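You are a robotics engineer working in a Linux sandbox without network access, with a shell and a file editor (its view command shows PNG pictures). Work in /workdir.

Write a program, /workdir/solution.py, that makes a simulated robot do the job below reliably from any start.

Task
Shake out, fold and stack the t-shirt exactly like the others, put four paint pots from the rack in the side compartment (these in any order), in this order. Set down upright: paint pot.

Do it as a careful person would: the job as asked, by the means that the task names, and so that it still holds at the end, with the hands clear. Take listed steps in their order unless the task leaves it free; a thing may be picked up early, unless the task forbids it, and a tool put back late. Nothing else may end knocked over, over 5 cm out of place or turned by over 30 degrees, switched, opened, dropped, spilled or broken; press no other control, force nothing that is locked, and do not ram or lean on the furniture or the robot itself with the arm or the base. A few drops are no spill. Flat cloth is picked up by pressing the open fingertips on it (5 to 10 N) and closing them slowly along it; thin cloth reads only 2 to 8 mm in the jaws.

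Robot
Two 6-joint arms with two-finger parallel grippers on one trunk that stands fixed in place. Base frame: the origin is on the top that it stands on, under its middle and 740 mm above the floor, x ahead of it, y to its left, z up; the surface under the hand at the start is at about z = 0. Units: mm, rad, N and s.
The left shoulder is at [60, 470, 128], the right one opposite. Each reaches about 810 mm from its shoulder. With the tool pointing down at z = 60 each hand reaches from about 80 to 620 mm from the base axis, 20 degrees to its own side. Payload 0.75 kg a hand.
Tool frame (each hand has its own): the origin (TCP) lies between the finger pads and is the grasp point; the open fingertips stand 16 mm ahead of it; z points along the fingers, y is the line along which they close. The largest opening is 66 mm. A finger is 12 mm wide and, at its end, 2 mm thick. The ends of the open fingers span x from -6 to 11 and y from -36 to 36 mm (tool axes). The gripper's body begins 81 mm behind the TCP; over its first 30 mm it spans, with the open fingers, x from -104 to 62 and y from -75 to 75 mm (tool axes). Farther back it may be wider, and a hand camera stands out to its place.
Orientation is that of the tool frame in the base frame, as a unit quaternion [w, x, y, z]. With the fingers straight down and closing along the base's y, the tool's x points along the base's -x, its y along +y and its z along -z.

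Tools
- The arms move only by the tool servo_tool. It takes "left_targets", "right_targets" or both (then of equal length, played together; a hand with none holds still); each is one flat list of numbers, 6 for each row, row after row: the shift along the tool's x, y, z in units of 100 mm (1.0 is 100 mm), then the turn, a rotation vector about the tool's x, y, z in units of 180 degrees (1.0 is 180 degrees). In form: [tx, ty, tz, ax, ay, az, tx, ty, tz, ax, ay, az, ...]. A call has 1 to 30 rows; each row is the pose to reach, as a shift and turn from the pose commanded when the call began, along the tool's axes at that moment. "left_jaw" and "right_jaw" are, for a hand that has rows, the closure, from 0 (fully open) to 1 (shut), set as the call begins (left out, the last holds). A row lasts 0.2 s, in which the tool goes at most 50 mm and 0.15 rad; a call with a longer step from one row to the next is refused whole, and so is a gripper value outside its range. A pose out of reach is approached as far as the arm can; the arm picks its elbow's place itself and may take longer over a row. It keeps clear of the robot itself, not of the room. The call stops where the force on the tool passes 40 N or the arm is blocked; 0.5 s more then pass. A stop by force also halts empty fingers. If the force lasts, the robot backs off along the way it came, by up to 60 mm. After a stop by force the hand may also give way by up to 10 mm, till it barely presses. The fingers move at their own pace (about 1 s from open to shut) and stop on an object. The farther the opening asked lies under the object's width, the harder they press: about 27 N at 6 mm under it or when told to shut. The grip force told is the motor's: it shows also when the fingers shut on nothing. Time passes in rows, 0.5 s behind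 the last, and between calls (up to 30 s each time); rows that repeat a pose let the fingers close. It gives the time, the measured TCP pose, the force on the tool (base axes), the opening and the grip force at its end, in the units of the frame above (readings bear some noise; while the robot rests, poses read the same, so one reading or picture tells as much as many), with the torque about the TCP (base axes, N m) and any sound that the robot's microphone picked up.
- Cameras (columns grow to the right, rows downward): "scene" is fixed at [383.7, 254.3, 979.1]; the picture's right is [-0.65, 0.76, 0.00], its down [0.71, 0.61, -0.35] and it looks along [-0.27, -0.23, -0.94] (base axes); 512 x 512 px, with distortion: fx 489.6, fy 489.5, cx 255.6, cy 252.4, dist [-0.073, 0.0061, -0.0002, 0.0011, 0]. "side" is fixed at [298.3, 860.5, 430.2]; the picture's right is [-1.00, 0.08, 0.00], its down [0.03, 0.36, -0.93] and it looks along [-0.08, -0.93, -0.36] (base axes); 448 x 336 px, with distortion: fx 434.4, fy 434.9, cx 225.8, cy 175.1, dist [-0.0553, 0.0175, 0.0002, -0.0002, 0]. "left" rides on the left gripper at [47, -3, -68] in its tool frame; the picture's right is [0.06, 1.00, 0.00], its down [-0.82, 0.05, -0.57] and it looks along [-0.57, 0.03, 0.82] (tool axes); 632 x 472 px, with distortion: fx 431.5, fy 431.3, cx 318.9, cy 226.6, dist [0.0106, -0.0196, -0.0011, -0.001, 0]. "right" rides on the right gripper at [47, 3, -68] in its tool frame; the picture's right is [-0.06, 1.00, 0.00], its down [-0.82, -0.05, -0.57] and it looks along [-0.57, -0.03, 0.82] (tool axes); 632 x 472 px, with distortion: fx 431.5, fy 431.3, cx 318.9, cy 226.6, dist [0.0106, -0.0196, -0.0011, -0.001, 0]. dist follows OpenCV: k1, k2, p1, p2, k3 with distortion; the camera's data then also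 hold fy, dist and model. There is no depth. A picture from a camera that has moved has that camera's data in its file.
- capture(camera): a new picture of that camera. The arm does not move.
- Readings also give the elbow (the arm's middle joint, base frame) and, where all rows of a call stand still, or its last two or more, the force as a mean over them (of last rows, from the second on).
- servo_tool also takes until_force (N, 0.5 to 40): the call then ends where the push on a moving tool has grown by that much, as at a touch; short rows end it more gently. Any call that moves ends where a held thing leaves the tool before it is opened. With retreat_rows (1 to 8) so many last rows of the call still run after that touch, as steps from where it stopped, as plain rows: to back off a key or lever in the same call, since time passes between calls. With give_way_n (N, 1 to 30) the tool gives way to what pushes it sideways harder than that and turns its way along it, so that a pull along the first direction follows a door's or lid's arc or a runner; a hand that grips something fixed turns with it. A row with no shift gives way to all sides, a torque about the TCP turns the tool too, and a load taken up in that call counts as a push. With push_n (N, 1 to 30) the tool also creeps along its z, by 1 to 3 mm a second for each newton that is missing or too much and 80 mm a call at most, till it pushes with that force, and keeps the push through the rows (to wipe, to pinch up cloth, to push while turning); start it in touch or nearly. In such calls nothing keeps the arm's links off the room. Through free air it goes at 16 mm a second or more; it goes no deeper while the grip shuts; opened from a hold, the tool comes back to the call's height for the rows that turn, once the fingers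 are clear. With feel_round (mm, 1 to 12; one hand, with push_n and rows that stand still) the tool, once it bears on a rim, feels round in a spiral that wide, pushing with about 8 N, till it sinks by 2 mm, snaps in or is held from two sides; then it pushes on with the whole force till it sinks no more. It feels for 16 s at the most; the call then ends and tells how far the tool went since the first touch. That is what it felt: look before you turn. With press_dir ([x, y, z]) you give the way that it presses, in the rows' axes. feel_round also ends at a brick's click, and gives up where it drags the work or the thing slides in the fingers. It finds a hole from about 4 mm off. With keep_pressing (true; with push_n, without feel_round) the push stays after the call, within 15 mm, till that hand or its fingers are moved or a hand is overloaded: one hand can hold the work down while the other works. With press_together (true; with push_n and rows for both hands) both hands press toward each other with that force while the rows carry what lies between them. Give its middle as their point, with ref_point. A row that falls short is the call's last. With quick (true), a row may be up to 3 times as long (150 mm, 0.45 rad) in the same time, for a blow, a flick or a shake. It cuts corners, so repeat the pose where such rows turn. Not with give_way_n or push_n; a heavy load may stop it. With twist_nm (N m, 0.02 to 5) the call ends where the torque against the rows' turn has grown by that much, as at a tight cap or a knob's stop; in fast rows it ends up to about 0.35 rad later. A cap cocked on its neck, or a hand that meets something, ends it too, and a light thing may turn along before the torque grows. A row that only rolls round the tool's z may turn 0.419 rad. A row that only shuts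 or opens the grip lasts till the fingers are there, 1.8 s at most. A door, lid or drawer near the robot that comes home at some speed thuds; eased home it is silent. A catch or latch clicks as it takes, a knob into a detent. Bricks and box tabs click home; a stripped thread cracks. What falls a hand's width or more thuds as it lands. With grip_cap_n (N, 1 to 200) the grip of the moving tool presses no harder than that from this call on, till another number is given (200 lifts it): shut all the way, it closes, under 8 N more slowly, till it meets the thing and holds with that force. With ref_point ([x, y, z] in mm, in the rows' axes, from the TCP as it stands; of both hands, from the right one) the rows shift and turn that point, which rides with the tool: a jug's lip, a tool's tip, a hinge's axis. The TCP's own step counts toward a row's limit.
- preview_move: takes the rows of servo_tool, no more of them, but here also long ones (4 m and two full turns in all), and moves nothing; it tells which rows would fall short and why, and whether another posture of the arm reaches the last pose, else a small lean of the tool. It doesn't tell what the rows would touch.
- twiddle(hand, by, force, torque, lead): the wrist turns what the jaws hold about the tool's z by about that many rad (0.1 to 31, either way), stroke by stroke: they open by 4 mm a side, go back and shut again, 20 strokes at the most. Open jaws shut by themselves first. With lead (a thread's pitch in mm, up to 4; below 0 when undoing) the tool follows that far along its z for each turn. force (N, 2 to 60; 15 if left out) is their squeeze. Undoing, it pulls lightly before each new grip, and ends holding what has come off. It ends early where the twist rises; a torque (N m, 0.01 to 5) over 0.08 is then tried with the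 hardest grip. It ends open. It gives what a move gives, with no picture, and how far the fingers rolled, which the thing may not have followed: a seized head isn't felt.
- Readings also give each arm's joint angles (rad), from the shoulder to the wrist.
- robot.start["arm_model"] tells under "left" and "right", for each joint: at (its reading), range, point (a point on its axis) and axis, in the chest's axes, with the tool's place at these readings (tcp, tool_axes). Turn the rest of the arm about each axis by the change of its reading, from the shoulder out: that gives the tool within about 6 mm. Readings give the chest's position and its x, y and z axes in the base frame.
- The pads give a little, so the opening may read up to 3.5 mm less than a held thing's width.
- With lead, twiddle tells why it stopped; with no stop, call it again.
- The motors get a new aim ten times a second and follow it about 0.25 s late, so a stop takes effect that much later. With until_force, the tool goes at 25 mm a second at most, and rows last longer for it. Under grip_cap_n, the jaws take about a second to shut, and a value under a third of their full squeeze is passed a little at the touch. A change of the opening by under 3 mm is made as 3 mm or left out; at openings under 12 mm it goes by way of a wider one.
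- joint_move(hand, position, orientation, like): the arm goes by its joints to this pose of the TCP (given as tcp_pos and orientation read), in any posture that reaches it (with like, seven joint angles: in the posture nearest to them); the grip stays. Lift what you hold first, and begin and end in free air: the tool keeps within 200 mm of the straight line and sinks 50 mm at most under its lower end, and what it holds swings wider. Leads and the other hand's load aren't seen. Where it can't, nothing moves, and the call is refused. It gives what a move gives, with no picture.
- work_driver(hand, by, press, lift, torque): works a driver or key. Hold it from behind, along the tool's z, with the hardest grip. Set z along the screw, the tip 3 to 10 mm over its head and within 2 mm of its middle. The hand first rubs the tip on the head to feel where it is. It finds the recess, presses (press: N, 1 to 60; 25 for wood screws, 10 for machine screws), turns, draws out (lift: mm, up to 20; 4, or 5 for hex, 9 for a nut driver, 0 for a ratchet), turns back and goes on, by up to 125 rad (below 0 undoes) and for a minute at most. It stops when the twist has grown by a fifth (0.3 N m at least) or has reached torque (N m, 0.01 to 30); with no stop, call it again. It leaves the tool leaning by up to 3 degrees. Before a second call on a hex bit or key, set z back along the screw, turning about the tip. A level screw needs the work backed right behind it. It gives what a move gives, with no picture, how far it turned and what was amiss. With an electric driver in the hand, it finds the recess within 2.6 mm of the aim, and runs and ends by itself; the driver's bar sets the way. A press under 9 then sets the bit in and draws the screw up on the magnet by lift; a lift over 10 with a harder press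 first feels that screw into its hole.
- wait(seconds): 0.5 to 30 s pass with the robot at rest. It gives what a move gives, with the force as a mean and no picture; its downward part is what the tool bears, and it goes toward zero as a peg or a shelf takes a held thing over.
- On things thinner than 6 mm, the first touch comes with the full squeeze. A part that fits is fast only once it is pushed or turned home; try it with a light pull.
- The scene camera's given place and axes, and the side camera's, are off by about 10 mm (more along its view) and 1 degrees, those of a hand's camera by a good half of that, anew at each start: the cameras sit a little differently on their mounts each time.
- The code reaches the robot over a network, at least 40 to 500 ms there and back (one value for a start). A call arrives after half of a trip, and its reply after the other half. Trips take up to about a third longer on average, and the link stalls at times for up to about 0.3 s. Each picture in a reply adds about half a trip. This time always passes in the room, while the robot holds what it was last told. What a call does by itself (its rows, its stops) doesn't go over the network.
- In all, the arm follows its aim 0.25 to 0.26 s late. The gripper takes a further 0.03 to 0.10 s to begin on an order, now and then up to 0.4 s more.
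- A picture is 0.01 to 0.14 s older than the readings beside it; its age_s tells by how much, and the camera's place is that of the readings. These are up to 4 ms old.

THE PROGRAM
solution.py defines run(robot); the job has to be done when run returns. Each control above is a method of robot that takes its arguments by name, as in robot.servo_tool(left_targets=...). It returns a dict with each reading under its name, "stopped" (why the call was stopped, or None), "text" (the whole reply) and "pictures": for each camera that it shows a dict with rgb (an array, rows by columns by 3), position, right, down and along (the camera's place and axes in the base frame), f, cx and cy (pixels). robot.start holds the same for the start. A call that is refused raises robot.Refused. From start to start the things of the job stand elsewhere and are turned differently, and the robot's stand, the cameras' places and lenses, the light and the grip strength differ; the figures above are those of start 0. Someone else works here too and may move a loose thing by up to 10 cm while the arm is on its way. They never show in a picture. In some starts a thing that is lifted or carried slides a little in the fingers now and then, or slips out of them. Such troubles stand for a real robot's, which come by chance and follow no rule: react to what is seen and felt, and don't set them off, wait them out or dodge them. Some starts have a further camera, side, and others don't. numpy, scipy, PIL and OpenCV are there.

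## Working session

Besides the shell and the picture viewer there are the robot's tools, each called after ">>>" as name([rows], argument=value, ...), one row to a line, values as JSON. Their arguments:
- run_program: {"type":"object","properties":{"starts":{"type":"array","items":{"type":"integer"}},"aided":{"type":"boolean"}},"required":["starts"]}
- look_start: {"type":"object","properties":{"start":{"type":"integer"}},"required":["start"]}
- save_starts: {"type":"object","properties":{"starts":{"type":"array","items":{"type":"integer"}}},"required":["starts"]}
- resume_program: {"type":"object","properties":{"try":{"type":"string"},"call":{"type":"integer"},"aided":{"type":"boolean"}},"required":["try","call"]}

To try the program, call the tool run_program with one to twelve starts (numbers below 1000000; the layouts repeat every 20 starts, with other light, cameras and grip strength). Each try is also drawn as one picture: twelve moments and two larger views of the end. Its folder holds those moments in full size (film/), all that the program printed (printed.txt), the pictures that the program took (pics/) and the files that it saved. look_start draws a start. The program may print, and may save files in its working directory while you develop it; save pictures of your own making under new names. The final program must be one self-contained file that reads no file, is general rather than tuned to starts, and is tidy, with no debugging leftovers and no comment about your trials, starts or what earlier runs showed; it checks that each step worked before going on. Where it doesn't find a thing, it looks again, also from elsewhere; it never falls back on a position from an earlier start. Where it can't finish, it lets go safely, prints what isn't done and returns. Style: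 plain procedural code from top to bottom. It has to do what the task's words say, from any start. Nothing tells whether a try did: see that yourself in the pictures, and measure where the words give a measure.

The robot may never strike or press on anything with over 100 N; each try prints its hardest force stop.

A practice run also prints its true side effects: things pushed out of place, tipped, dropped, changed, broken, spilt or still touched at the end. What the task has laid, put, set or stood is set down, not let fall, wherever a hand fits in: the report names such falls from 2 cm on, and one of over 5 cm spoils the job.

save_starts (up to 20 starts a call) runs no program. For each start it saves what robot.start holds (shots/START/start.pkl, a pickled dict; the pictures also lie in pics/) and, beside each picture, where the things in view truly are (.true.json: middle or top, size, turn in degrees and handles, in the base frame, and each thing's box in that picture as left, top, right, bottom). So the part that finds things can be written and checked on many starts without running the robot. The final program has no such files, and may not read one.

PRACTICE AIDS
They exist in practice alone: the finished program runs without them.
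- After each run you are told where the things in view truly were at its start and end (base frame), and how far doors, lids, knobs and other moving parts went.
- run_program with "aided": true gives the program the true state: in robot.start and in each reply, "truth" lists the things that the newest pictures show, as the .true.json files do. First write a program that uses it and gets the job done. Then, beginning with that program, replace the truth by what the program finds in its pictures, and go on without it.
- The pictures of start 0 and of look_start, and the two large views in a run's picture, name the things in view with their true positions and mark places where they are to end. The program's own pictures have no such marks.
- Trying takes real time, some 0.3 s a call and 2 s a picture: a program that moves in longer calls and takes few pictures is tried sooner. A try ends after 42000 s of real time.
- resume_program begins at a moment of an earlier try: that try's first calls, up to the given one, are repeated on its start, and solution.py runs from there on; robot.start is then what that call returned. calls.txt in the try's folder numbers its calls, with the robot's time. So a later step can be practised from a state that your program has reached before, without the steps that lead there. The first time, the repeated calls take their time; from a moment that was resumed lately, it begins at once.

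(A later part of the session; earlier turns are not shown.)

View /workdir/v/a.png

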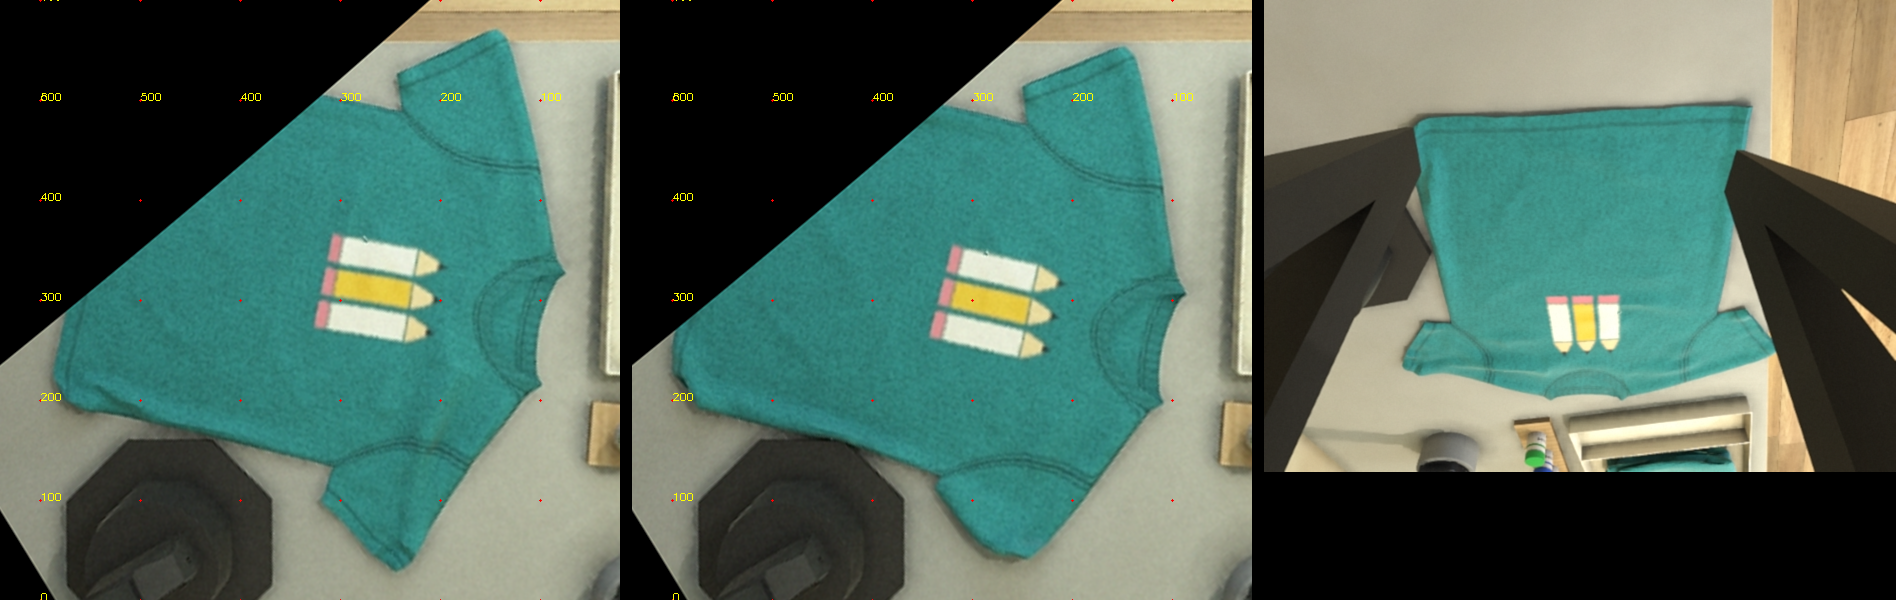

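```bash
cd /workdir && ls && cat lib.py
```

```text
__pycache__
lib.py
lib0.py
lib1.py
pics
runs
shots
show.py
solution.py
start0
t1.py
t2.py
t3.py
t4.py
t5.py
t_arm.py
t_cal.py
tools.py
v
vis.py
import numpy as np, time, os, json
from vis import *
_LOG=open('log.txt','a')
def log(*a): _LOG.write(' '.join(str(x) for x in a)+'\n'); _LOG.flush()
HANDS=('left','right')
class S: calls=0
CMD={}; LAST={}; AT={}
class Stopped(Exception): pass
def unit(v): v=np.asarray(v,float); return v/np.linalg.norm(v)
def heading(v): return np.degrees(np.arctan2(v[1],v[0]))
def toward(a): return np.array([np.cos(np.radians(a)),np.sin(np.radians(a))])
def wrap(a,period=360): return (a+period/2)%period-period/2
def quat2R(q): return Rot.from_quat([q[1],q[2],q[3],q[0]]).as_matrix()
def pos(h): return np.array(LAST[h+'_tcp_pos'],float)
def ori(h): return quat2R(LAST[h+'_orientation'])
def force(h): return np.array(LAST[h+'_contact_force'],float)
def width(h): return LAST[h+'_gripper_width']
def azim(h,p): return heading(np.asarray(p)[:2]-SHOULDER[h][:2])
def radius(h,p): return np.linalg.norm(np.asarray(p)[:2]-SHOULDER[h][:2])
def yaw_of(M):
    z=M[:,2]; ax=np.cross(z,[0,0,-1.]); n=np.linalg.norm(ax)
    if n>1e-6: M=Rot.from_rotvec(ax/n*np.arctan2(n,-z[2])).as_matrix()@M
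    return heading(-M[:2,0])
def sync(h):
    CMD[h]=(pos(h),ori(h)); a=azim(h,pos(h)); AT[h]=np.r_[pos(h),a+wrap(yaw_of(ori(h))-a),0]
def init(robot):
    S.R=robot; LAST.update(robot.start)
    for h in HANDS: sync(h)
    if robot.start['clock']==0:
        S.fix=calibrate_scene(robot.start['pictures']['scene']); np.save('fix.npy',S.fix)
    else:
        import pickle; st=pickle.load(open(f'/workdir/shots/{startno()}/start.pkl','rb'))
        S.fix=calibrate_scene(st['pictures']['scene']); np.save('fix.npy',S.fix)
def startno(): return int(os.getcwd().split('start')[-1].split('_')[0])
def tee(): return [x for x in LAST['truth'] if 'own_corners' in x][0]
def tipped(tilt,a): return Rot.from_rotvec(np.radians(np.reshape(tilt,(-1,1)))*np.r_[toward(a-90),0]).as_matrix()
TILTS=np.arange(0,130,.5)
def pose(h,p,yaw,lean=0):
    p=np.array(p,float)+[0,0,21*min(1,(radius(h,p)/620)**2)]
    M=tipped(TILTS,azim(h,p))@tipped(lean,yaw)[0]@Rot.from_euler('z',yaw,degrees=True).as_matrix()@np.diag([-1.,1,-1])
    w=p-200*M[:,:,2]-SHOULDER[h]; d=np.linalg.norm(w,axis=1); flat=np.hypot(w[:,0],w[:,1])
    rise=np.arctan2(w[:,2],flat)-np.arccos(np.clip(d/606,0,1))
    fore=np.c_[w[:,:2]*(np.cos(rise)/flat)[:,None],np.sin(rise)]
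    bend=np.degrees(np.arccos(np.clip((fore*M[:,:,2]).sum(1),-1,1)))
    excess=np.maximum(d-590,bend-118)
    if excess.min()>10: log('  !! out of reach',h,np.round(p),round(excess.min()))
    return p,M[np.argmax(excess<=max(0,excess.min()+1))]
def brief(r):
    s=f"t={r['clock']:.1f} {(r['stopped'] or '')[:90]}"
    for h in HANDS:
        s+=f" | {h[0]} {np.round(pos(h)).astype(int)} e={np.round(pos(h)-AT[h][:3]).astype(int)} a={np.degrees(Rot.from_matrix(ori(h)@CMD[h][1].T).magnitude()):.0f} F={np.int32(r[h+'_contact_force'])} w={width(h)}"
    return s
def play(paths,jaws={},**kw):
    n=len(next(iter(paths.values())))
    for i in range(0,n,30):
        a=dict(kw)
        for h,p in paths.items():
            p0,M0=CMD[h]
            a[h+'_targets']=[float(v) for q,M in p[i:i+30] for v in np.r_[M0.T@(q-p0)/100,Rot.from_matrix(M0.T@M).as_rotvec()/np.pi]]
            if h in jaws: a[h+'_jaw']=float(np.clip(1-jaws[h]/66,0,1))
        t=time.time(); r=S.R.servo_tool(**a); LAST.update(r)
        for h,p in paths.items(): CMD[h]=p[i:i+30][-1]
        S.calls+=1
        log(f'#{S.calls}[{time.time()-t:.0f}s]',brief(r))
        with open('text.txt','a') as f: f.write(f'#{S.calls} '+r['text']+'\n')
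        with open('arm.jsonl','a') as f: f.write(json.dumps({h:[list(CMD[h][0]),CMD[h][1].tolist(),r[h+'_tcp_pos'],r[h+'_orientation'],r[h+'_joint angles'],r[h+'_contact_force'],r[h+'_moment']] for h in paths})+'\n')
        if r['stopped']:
            for h in paths: sync(h)
            raise Stopped(r['stopped'])
def blend(a,b,s):
    return (a[0]+(b[0]-a[0])*s,a[1]@Rot.from_rotvec(Rot.from_matrix(a[1].T@b[1]).as_rotvec()*s).as_matrix())
def retime(dense,step):
    cost=np.zeros(len(next(iter(dense.values())))-1)
    for p in dense.values():
        P=np.array([q[0] for q in p]); M=Rot.from_matrix([q[1] for q in p])
        cost=np.maximum(cost,np.maximum(np.linalg.norm(np.diff(P,axis=0),axis=1)/step,(M[:-1].inv()*M[1:]).magnitude()/.14))
    c=np.r_[0,np.cumsum(cost+1e-9)]; n=max(1,int(np.ceil(c[-1]))); at=np.interp(np.arange(1,n+1)*c[-1]/n,c,np.arange(len(c)))
    k=np.minimum(at.astype(int),len(c)-2)
    return {h:[blend(p[i],p[i+1],a-i) for a,i in zip(at,k)] for h,p in dense.items()}
def go(step=48,jaws={},hold=0,opts={},**ways):
    """ways: hand=[(x,y,z[,yaw[,lean]]),...]"""
    dense={}
    for h,way in ways.items():
        if np.isscalar(way[0]): way=[way]
        a=AT[h]; out=[CMD[h]]
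        for w in way:
            b=np.r_[w,a[len(w):]]; P,M=pose(h,a[:3],*a[3:])
            off=out[-1][0]-P; rest=Rot.from_matrix(M.T@out[-1][1]).as_rotvec()
            for s in np.linspace(0,1,13)[1:]:
                c=a+(b-a)*s; P,M=pose(h,c[:3],*c[3:]); out.append((P+off*(1-s),M@Rot.from_rotvec(rest*(1-s)).as_matrix()))
            a=b
        dense[h]=out; AT[h]=a
    paths=retime(dense,step)
    play({h:p+[p[-1]]*hold for h,p in paths.items()},jaws,**opts)
def grip(opts={},**jaws): return play({h:[CMD[h]] for h in jaws},jaws,**opts)
def jump(h,w):
    AT[h]=np.array(w,float); CMD[h]=pose(h,w[:3],*w[3:]); q=Rot.from_matrix(CMD[h][1]).as_quat(); t=time.time()
    like=list(LAST[h+'_joint angles']); like[4]=0.; like[6]=float(np.radians(w[3]-azim(h,w)))
    r=S.R.joint_move(hand=h,position=CMD[h][0].tolist(),orientation=[float(v) for v in np.roll(q,1)],like=like); LAST.update(r); S.calls+=1
    log(f'#{S.calls}[{time.time()-t:.0f}s] jump',brief(r),r[h+'_joint angles'])
def cap(c):
    r=S.R.capture(camera=c); LAST.update(r); S.calls+=1
    T=[x for x in r.get('truth') or [] if 'own_corners' in x]
    log(f'#{S.calls} cap',c,*[f"TRUE {np.int32(x['own_corners']).tolist()} {np.int32(x['neck']).tolist()} {x['lies_open']} {x['top_z']}" for x in T])
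    with open('truth.jsonl','a') as f: f.write(json.dumps([c,r.get('truth')])+'\n')
    p=r['pictures'][c]
    return corrected(p,S.fix) if c=='scene' else p
def near_yaw(h,p,yaw,period=180): a=azim(h,p); return a+wrap(yaw-a,period)
def touch(h,xy,yaw,lean=0,z=0):
    """TCP place at which the fingertips touch xy"""
    M=pose(h,np.r_[xy,z+18.],yaw,lean)[1]
    p=np.r_[xy,z]-M@[2.5,0,16]; p[2]+=3+8*abs(M[2,0])
    return p
def pinch(opening=38,z=0,hover=70,**at):
    """at: hand=(x,y,yaw[,lean])"""
    at={h:(*v,0)[:4] for h,v in at.items()}
    T={h:touch(h,v[:2],*v[2:],z=z) for h,v in at.items()}
    go(jaws={h:opening for h in at},**{h:[(*T[h][:2],max(AT[h][2],T[h][2]+hover),*at[h][2:]),T[h]+[0,0,hover],T[h]+[0,0,22]] for h in at})
    rest={h:min(force(h)[2],4) for h in at}; soft={h:.15+3*(radius(h,T[h])/1000)**2 for h in at}
    aim={h:T[h]-(pos(h)-AT[h][:3])-[0,0,4*soft[h]-1] for h in at}
    for k in range(6):
        go(step=20,**aim)
        push={h:force(h)[2]-rest[h] for h in at}
        log('   pinch miss',*[(h,np.round(pos(h)-T[h],1).tolist(),float(round(push[h],1))) for h in at])
        aim={h:AT[h][:3]-[0,0,np.clip((7-push[h])*soft[h],2,10)] for h in at if push[h]<4}
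        if not aim: break
    grip(**{h:0 for h in at})
def shake(n=2,d=(0,0,-80),hands=HANDS):
    return play({h:[(CMD[h][0]+d,CMD[h][1]),CMD[h]]*n+[CMD[h]] for h in hands},quick=True)
PARK={'left':(400,660,340,-106,0),'right':(280,-430,280,20,0)}

def let_go(*hands,rise=110):
    hands=hands or HANDS
    grip(**{h:42 for h in hands})
    go(**{h:[AT[h][:3]-35*CMD[h][1][:,2]+[0,0,15],AT[h][:3]-35*CMD[h][1][:,2]+[0,0,rise]] for h in hands})
def park(): go(jaws={'left':66,'right':66},**PARK)
def span(): v=AT['left'][:2]-AT['right'][:2]; return np.linalg.norm(v),90+wrap(heading(v)-90)
def carry(*stations,**kw):
    """stations: (x,y,z of right hand, heading to left hand, distance)"""
    d,a=span(); now=np.r_[AT['right'][:3],a,d]; dz=AT['left'][2]-AT['right'][2]
    ways={h:[] for h in HANDS}; spin={h:AT[h][3]-a for h in HANDS}
    for st in stations:
        for s in np.linspace(0,1,2+int(abs(st[3]-now[3])/15))[1:]:
            c=now+(np.array(st)-now)*s
            for h,p in(('right',c[:2]),('left',c[:2]+c[4]*toward(c[3]))):
                az=azim(h,p); ways[h].append((*p,c[2],np.clip(spin[h]+c[3],az-140,az+140)))
        now=np.array(st,float)
    go(**ways,**kw)
```

```bash
cd /workdir && cat solution.py && cat vis.py && cat tools.py && cat t5.py && cat show.py
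```

```text
import sys; sys.path.insert(0,'/workdir')
from lib import *
AX=74.; NECK=np.array([255.,85])
def place(u,v): return NECK+u*toward(AX-90)+(470-v)*toward(AX)
def look():
    park(); cam=cap('scene'); cap('left'); return cam,shirt_mask(cam)
def inset(m,p,by=20):
    c=cells(m); near=c[np.linalg.norm(c-p,axis=1)<45]
    v=(near.mean(0) if len(near)>150 else np.array(tee()['centre'][:2]))-p
    return p+by*unit(v),len(near)*4/(np.pi*45**2)
def aim(h,p): return (*p,azim(h,p))
def strip(p):
    pinch(left=aim('left',p))
    go(left=[(*p,200),(260,230,450),(215,130,640,-20)]); cap('side')
    shake(hands=['left'],d=(0,0,-100)); cap('side')
    go(left=[(215,130,560),(330,670,45)])
    m=cells(shirt_mask(cap('scene'))); L=pos('left')[:2]
    tip=m[np.argmax(np.linalg.norm(m-L,axis=1))]; q=tip+16*unit(m[np.linalg.norm(m-tip,axis=1)<40].mean(0)-tip)
    log('tip',tip,np.linalg.norm(q-L))
    if radius('right',q)>745: let_go('left'); return
    pinch(right=aim('right',q)); d,a=span()
    carry((200,100,200,85,d-10),(150,75,420,84,d))
    f0=None
    while d<545:
        d+=20; carry((150,75,420,84,d)); f=force('left')[:2]@toward(84); f0=f if f0 is None else f0
        log('   stretch',round(d),round(np.linalg.norm(pos('left')-pos('right'))),round(f,1),round(force('right')[:2]@toward(84),1))
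        if f<f0-7: break
    cap('side'); shake(); cap('side')
    carry((150,75,380,84,d-5),(535,65,42,97,d-5),step=42); let_go()
def sidelay(s,hm):
    pinch(right=aim('right',s),left=aim('left',hm)); d,a=span(); d=float(np.clip(d,345,372)); log('   span',span())
    R=place(-238,366); L=place(-156,14); b=heading(L-R); back=toward(b-90)
    up=SHOULDER['right'][:2]+unit(s-SHOULDER['right'][:2])*min(radius('right',s),630)
    carry((*s,120,a,min(d,span()[0])),(*up,560,a,d),(*(R+520*back),560,b,d)); shake(); cap('side')
    carry((*(R+520*back),500,b,d),(*R,42,b,d),step=42); let_go()
def fold(side):
    t=tee(); oc=np.array(t['own_corners'])[:,:2]; n=np.array(t['neck'][:2]); ax=unit(oc[:2].mean(0)-n) if side<0 else S.ax
    if side<0: S.ax=ax; S.n=n; S.oc=oc
    lat=np.array([ax[1],-ax[0]])*side; n=S.n; oc=S.oc
    hm=max(oc[:2],key=lambda p:p@lat)-14*lat-14*ax; s=max(oc[2:],key=lambda p:p@lat)-20*lat+4*ax
    log('fold',side,hm,s,radius('right',s))
    pinch(right=aim('right',s),left=aim('left',hm)); ways={}
    for h,p in(('right',s),('left',hm)):
        r=(p-n)@lat-110; ways[h]=[(*(p-lat*r*(1-np.cos(t))),26+12*t/np.pi+.85*r*np.sin(t)) for t in np.linspace(0,np.pi,9)[1:]]
    go(step=30,**ways); let_go()
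def stack(variant):
    n,ax=S.n,S.ax; lat=np.array([ax[1],-ax[0]]); a=heading(ax)
    P=np.array(max([x for x in S.truth0 if x['name']=='folded t-shirt'],key=lambda x:x['centre'][2])['centre'])
    if variant==0:
        w=82; l=n+w*lat+18*ax; r=n-w*lat+18*ax; pinch(opening=50,z=2,left=(*l,a-270,20),right=(*r,a-90,20))
    else:
        w=92; l=n+w*lat+32*ax; r=n-w*lat+32*ax; pinch(opening=46,z=2,left=(*l,a-180),right=(*r,a))
    d,b=span(); x0=P[0]-122; y=P[1]-w; g=33 if variant==0 else 45; L=470-g
    carry((*(r+60*ax),170,b,d),(*(r+10*ax),400,b,d),(*(r-20*ax),550,b,d),(x0,y,550,90,d)); cap('side'); cap('scene'); cap('right')
    top=45+L+16; F=x0+238; R=F-(x0+g)
    carry((x0+5,y,top+10,90,d),(F,y,70+R,90,d),step=30); cap('side'); cap('scene')
    carry(*[(F-R*np.sin(t),y,78+.92*R*np.cos(t),90,d) for t in np.linspace(0,np.pi/2,7)[1:]],step=30); cap('side'); let_go()
def run(robot):
    init(robot); S.truth0=LAST['truth']
    for h in HANDS: jump(h,PARK[h])
    for rnd in range(6):
        try:
            cam,m=look(); t=tee(); oc=np.array(t['own_corners'])[:,:2]
            rgb,_=topview(cam); printed=int((m&~teal(rgb)&(rgb[...,0]>120)).sum()); log('ROUND',rnd,t['lies_open'],'print',printed)
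            ax=heading(oc[:2].mean(0)-t['neck'][:2]); flat=t['lies_open']>.9 and abs(wrap(ax-AX))<15
            if flat and printed<100: break
            ins=[inset(m,p) for p in oc]; log('   exposed',[round(i[1],2) for i in ins])
            up=np.array(t['own_corners'])[:,2]
            pairs=[(s,hm) for s,hm in((2,1),(3,0)) if ins[s][1]<.5 and ins[hm][1]<.5 and radius('right',ins[s][0])<750 and min(up[s],up[hm])>-15 and radius('left',ins[hm][0])>150 and np.linalg.norm(oc[s]-oc[hm])>280]
            if len(pairs)==2: pairs.sort(key=lambda p:oc[p[0]][0]*(-1 if printed>100 else 1))
            if rnd and pairs: sidelay(ins[pairs[0][0]][0],ins[pairs[0][1]][0])
            else:
                k=3 if rnd==0 else min([k for k in range(4) if radius('left',oc[k])>150 and up[k]>-15],key=lambda k:ins[k][1])
                strip(inset(m,oc[k],12)[0])
        except Stopped as e:
            log('STOP',e)
            try: let_go()
            except Stopped: pass
    else: look(); return
    try:
        fold(-1); look(); fold(1); look(); stack(startno()%2)
    except Stopped as e: log('STOP',e); let_go()
    look()
import numpy as np, cv2
from scipy.spatial.transform import Rotation as Rot
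from scipy.optimize import least_squares
from scipy import ndimage
SHOULDER={'left':np.array([60.,470,128]),'right':np.array([60.,-470,128])}
PLATE=102.3; PLATE_Z=8.0

def project(cam, points):
    d = np.asarray(points, float) - cam["position"]
    depth = np.maximum(d @ cam["along"], 1.0)
    x, y = d @ cam["right"] / depth, d @ cam["down"] / depth
    k1, k2, p1, p2, k3 = cam["dist"]
    r2 = np.minimum(x * x + y * y, 1.5)
    gain = 1 + k1 * r2 + k2 * r2 ** 2 + k3 * r2 ** 3
    u = x * gain + 2 * p1 * x * y + p2 * (r2 + 2 * x * x)
    v = y * gain + p1 * (r2 + 2 * y * y) + 2 * p2 * x * y
    return np.stack([cam["f"] * u + cam["cx"], cam["fy"] * v + cam["cy"]], -1)

def unproject(cam, pixels, z):
    pixels = np.asarray(pixels, float)
    matrix = np.array([[cam["f"], 0, cam["cx"]], [0, cam["fy"], cam["cy"]], [0, 0, 1]])
    flat = cv2.undistortPoints(pixels.reshape(-1, 1, 2), matrix, np.asarray(cam["dist"], float))[:, 0]
    rays = flat[:, :1] * cam["right"] + flat[:, 1:] * cam["down"] + cam["along"]
    points = cam["position"] + rays * ((z - cam["position"][2]) / rays[:, 2:])
    return points.reshape(pixels.shape[:-1] + (3,))

def corrected(cam, fix):
    turn = Rot.from_rotvec(fix[3:]).as_matrix()
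    axes = {k: turn @ cam[k] for k in ("right", "down", "along")}
    return {**cam, **axes, "position": cam["position"] + fix[:3]}

def sample(cam, image, points):
    uv = project(cam, points)
    return ndimage.map_coordinates(image, [uv[..., 1], uv[..., 0]], order=1, cval=np.nan)

def calibrate_scene(cam, dbg=False):
    """The scene camera's mounting error, from the rims of the two arms' octagonal base plates."""
    light = np.log(cam["rgb"].astype(float).mean(2) + 10)
    angles = np.radians(np.repeat([-135, -90, -45, 0, 45, 90, 135], 9))
    normal = np.c_[np.cos(angles), np.sin(angles), 0 * angles]
    side = np.c_[-np.sin(angles), np.cos(angles), 0 * angles]
    octagon = PLATE * normal + np.tile(np.linspace(-32, 32, 9), 7)[:, None] * side
    rims = [octagon + [s[0], s[1], PLATE_Z] for s in SHOULDER.values()]
    shifts = np.array([[x, y, 0] for x in range(-70, 71, 2) for y in range(-70, 71, 2)], float)
    scores = []
    for rim in rims:
        at = rim + shifts[:, None]
        step = np.nan_to_num(sample(cam, light, at + 3 * normal) - sample(cam, light, at - 3 * normal))
        scores.append(np.clip(step, -0.5, 0.5).sum(1).reshape(71, 71))
    support = [ndimage.maximum_filter(s, 25) for s in scores]
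    guess = np.vstack([rims[k] + shifts[np.argmax(scores[k] + support[1 - k])] for k in (0, 1)])
    rim, normal = np.vstack(rims), np.vstack([normal, normal])
    reach = np.arange(-6, 6.01, 0.25)
    fix = np.zeros(6)
    for softness in (3.0, 1.0, 1.0):
        seen = corrected(cam, fix)
        level = sample(seen, light, guess[:, None] + reach[:, None] * normal[:, None])
        good = level[:, -1] - level[:, 0] > 0.4
        rise = np.clip(np.diff(np.exp(level[good]), axis=1), 0, None) ** 2
        offset = rise @ (reach[1:] - 0.125) / rise.sum(1)
        pixels = project(seen, guess[good] + offset[:, None] * normal[good])

        def misfit(f):
            gap = ((unproject(corrected(cam, f), pixels, PLATE_Z) - rim[good]) * normal[good]).sum(1)
            soft = np.sign(gap) * np.sqrt(np.log1p((gap / softness) ** 2))
            return np.r_[soft, f[:3] / [8, 8, 14], f[3:] / np.radians(0.8)]
        fix = least_squares(misfit, fix, x_scale=[10] * 3 + [0.01] * 3).x
        guess = rim
    if dbg: print(good[:63].sum(),good[63:].sum(),np.round(np.median(abs(misfit(fix))),2),end=' ')
    return fix

LID_HUES={'red':(2,8),'yellow':(25,6),'blue':(112,10),'green':(62,14)}
def lids(cam):
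    hsv=cv2.cvtColor(cam['rgb'],cv2.COLOR_RGB2HSV).astype(int); out={}
    for n,(h,w) in LID_HUES.items():
        m=(abs((hsv[...,0]-h+90)%180-90)<=w)&(hsv[...,1]>(170 if n=='yellow' else 120))&(hsv[...,2]>60)
        m=ndimage.binary_opening(m,iterations=2)
        lab,k=ndimage.label(m)
        for i in range(1,k+1):
            v,u=np.nonzero(lab==i); p=unproject(cam,np.c_[u,v],50.).mean(0)
            if 80<p[0]<200 and -230<p[1]<60 and len(u)>60: out[n]=p
    return out

X0,X1,Y0,Y1,CELL=-60,640,-380,760,2.0
GX,GY=np.meshgrid(np.arange(X0,X1,CELL),np.arange(Y0,Y1,CELL),indexing='ij')
def topview(cam,z=3.):
    uv=project(cam,np.stack([GX,GY,0*GX+z],-1)).astype(np.float32)
    h,w=cam['rgb'].shape[:2]
    inside=(uv[...,0]>1)&(uv[...,0]<w-2)&(uv[...,1]>1)&(uv[...,1]<h-2)
    return cv2.remap(cam['rgb'],uv[...,0],uv[...,1],cv2.INTER_LINEAR),inside
def teal(rgb):
    r,g,b=np.moveaxis(rgb.astype(float),-1,0)
    return (g-r>0.25*g+4)&(b-r>0.12*g)&(g>0.85*b)
def shirt_mask(cam,z=3.,ymin=45):
    rgb,inside=topview(cam,z)
    m=teal(rgb)&inside&(GY>ymin)
    m=ndimage.binary_opening(m)
    m=ndimage.binary_fill_holes(ndimage.binary_closing(m,iterations=2))
    lab,k=ndimage.label(m)
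    if k==0: return m
    return lab==1+np.argmax(np.bincount(lab.ravel())[1:])
def cells(m): return np.c_[GX[m],GY[m]]
import numpy as np, cv2, pickle, json
def project(c,P):
    P=np.asarray(P,float)-np.asarray(c['position'])
    z=P@np.asarray(c['along']); x=P@np.asarray(c['right'])/z; y=P@np.asarray(c['down'])/z
    k1,k2,p1,p2,k3=c['dist']; r2=x*x+y*y; g=1+k1*r2+k2*r2*r2+k3*r2**3
    xd=x*g+2*p1*x*y+p2*(r2+2*x*x); yd=y*g+p1*(r2+2*y*y)+2*p2*x*y
    return np.stack([c['f']*xd+c['cx'],c['fy']*yd+c['cy']],-1)
def top(c,z=0,x0=-350,x1=700,y0=-700,y1=1100,mm=2.,grid=True):
    # picture: x up, y left
    xs=np.arange(x1,x0,-mm); ys=np.arange(y1,y0,-mm)
    X,Y=np.meshgrid(xs,ys,indexing='ij')
    uv=project(c,np.stack([X,Y,np.full_like(X,z)],-1)).astype(np.float32)
    im=cv2.remap(c['rgb'],uv[...,0],uv[...,1],cv2.INTER_CUBIC)
    if grid:
        for x in range(-300,700,100):
            for y in range(-700,1100,100):
                p=(int((y1-y)/mm),int((x1-x)/mm)); cv2.circle(im,p,1,(255,0,0),-1)
                if y==int(np.floor((y1-1)/100)*100): cv2.putText(im,str(x),p,0,.35,(255,255,0),1)
                if x==int(np.floor((x1-1)/100)*100): cv2.putText(im,str(y),p,0,.35,(255,255,0),1)
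    return im
def save(n,im): cv2.imwrite(n,np.ascontiguousarray(im[:,:,::-1]))
def start(s): return pickle.load(open(f'/workdir/shots/{s}/start.pkl','rb'))
def tile(ims,n):
    h=max(i.shape[0] for i in ims); w=max(i.shape[1] for i in ims)
    ims=[np.pad(i,((0,h-i.shape[0]),(0,w-i.shape[1]),(0,0))) for i in ims]
    while len(ims)%n: ims.append(np.zeros_like(ims[0]))
    return np.vstack([np.hstack(ims[i:i+n]) for i in range(0,len(ims),n)])
def load(path):
    c=json.load(open(path+'.json')); c['rgb']=cv2.imread(path+'.png')[:,:,::-1].copy(); return c
import glob
def pics(run,cam=''):
    return [load(f[:-4]) for f in sorted(glob.glob(f'/workdir/runs/{run}/pics/*{cam}.png'))]
from show import *
import re
def looks(r):
    """scene pictures with kind and truth"""
    T=[json.loads(l) for l in open(f'runs/{r}/truth.jsonl')]; sc=scenes(r)[1:]; out=[]; i=0
    for k,t in enumerate(T):
        if t[0]=='scene':
            tee=[x for x in t[1] or [] if 'own_corners' in x]
            out.append((sc[i],k+1<len(T) and T[k+1][0]=='left',tee[0] if tee else None)); i+=1
    return out
def marked(c,t,label,mm=3.2,x0=0,x1=620,y0=-20,y1=740):
    im=top(c,z=3,x0=x0,x1=x1,y0=y0,y1=y1,mm=mm,grid=False)
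    if t:
        for n,p in zip('HhsSN',t['own_corners']+[t['neck']]): cv2.putText(im,n,(int((y1-p[1])/mm)-4,int((x1-p[0])/mm)+4),0,.45,(255,255,0),1)
    cv2.putText(im,str(label),(2,im.shape[0]-5),0,.5,(255,255,255),1); return im
if __name__=='__main__':
    ims=[]
    for s in sys.argv[2:]:
        L=[x for x in looks(f'{sys.argv[1]}_start{s}') if x[1]][1:7]
        row=[marked(c,t,f'{s}.{i+1} {t["lies_open"] if t else ""}') for i,(c,_,t) in enumerate(L)]
        ims+=row+[0*row[0]]*(6-len(row))
    save('v/a.png',tile(ims,6))
import sys,os; from tools import *; import vis
def scenes(r):
    f=np.load(f'/workdir/runs/{r}/fix.npy'); out=[]
    for c in pics(r,'scene'):
        for k in('position','right','down','along'): c[k]=np.array(c[k])
        out.append(vis.corrected(c,f))
    return out
def tv(c,mm=2.5,x0=60,x1=640,y0=0,y1=680,label=None,z=3):
    im=top(c,z=z,x0=x0,x1=x1,y0=y0,y1=y1,mm=mm)
    if label: cv2.putText(im,str(label),(2,im.shape[0]-5),0,.6,(255,255,255),2)
    return im
def runs(n): return sorted([d for d in os.listdir('/workdir/runs') if d.startswith(n)],key=lambda d:int(d.split('start')[1].split('_')[0]))
```

```bash
cd /workdir && python t5.py 007 0 3 5 9 && cp v/a.png v/b.png && python t5.py 007 1 2 4 6 && cp v/a.png v/c.png && python t5.py 007 7 8 10 11 && ls runs runs/007_start0 runs/007_start0/pics | head -120
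```

```text
runs:
002_start3
003_start0
003_start1
003_start2
003_start4
004_start0
004_start12
004_start15
004_start3
004_start4
004_start8
005_start0
005_start1
005_start10
005_start11
005_start12
005_start15
005_start2
005_start3
005_start4
005_start5
005_start7
005_start8
006_start11
006_start3
007_start0
007_start1
007_start10
007_start11
007_start2
007_start3
007_start4
007_start5
007_start6
007_start7
007_start8
007_start9

runs/007_start0:
arm.jsonl
calls.txt
film
film.png
fix.npy
log.txt
pics
printed.txt
solution.py
text.txt
truth.jsonl

runs/007_start0/pics:
000_left.json
000_left.png
000_right.json
000_right.png
000_scene.json
000_scene.png
000_side.json
000_side.png
005_scene.json
005_scene.png
006_left.json
006_left.png
012_side.json
012_side.png
015_side.json
015_side.png
017_scene.json
017_scene.png
029_side.json
029_side.png
032_side.json
032_side.png
038_scene.json
038_scene.png
039_left.json
039_left.png
046_side.json
046_side.png
048_side.json
048_side.png
051_scene.json
051_scene.png
062_side.json
062_side.png
064_side.json
064_side.png
071_scene.json
071_scene.png
072_left.json
072_left.png
082_side.json
082_side.png
089_scene.json
089_scene.png
090_left.json
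090_left.png
099_side.json
099_side.png
105_scene.json
105_scene.png
106_left.json
106_left.png
112_side.json
112_side.png
114_side.json
114_side.png
116_scene.json
116_scene.png
120_scene.json
120_scene.png
121_left.json
121_left.png
127_side.json
127_side.png
129_side.json
129_side.png
131_scene.json
```

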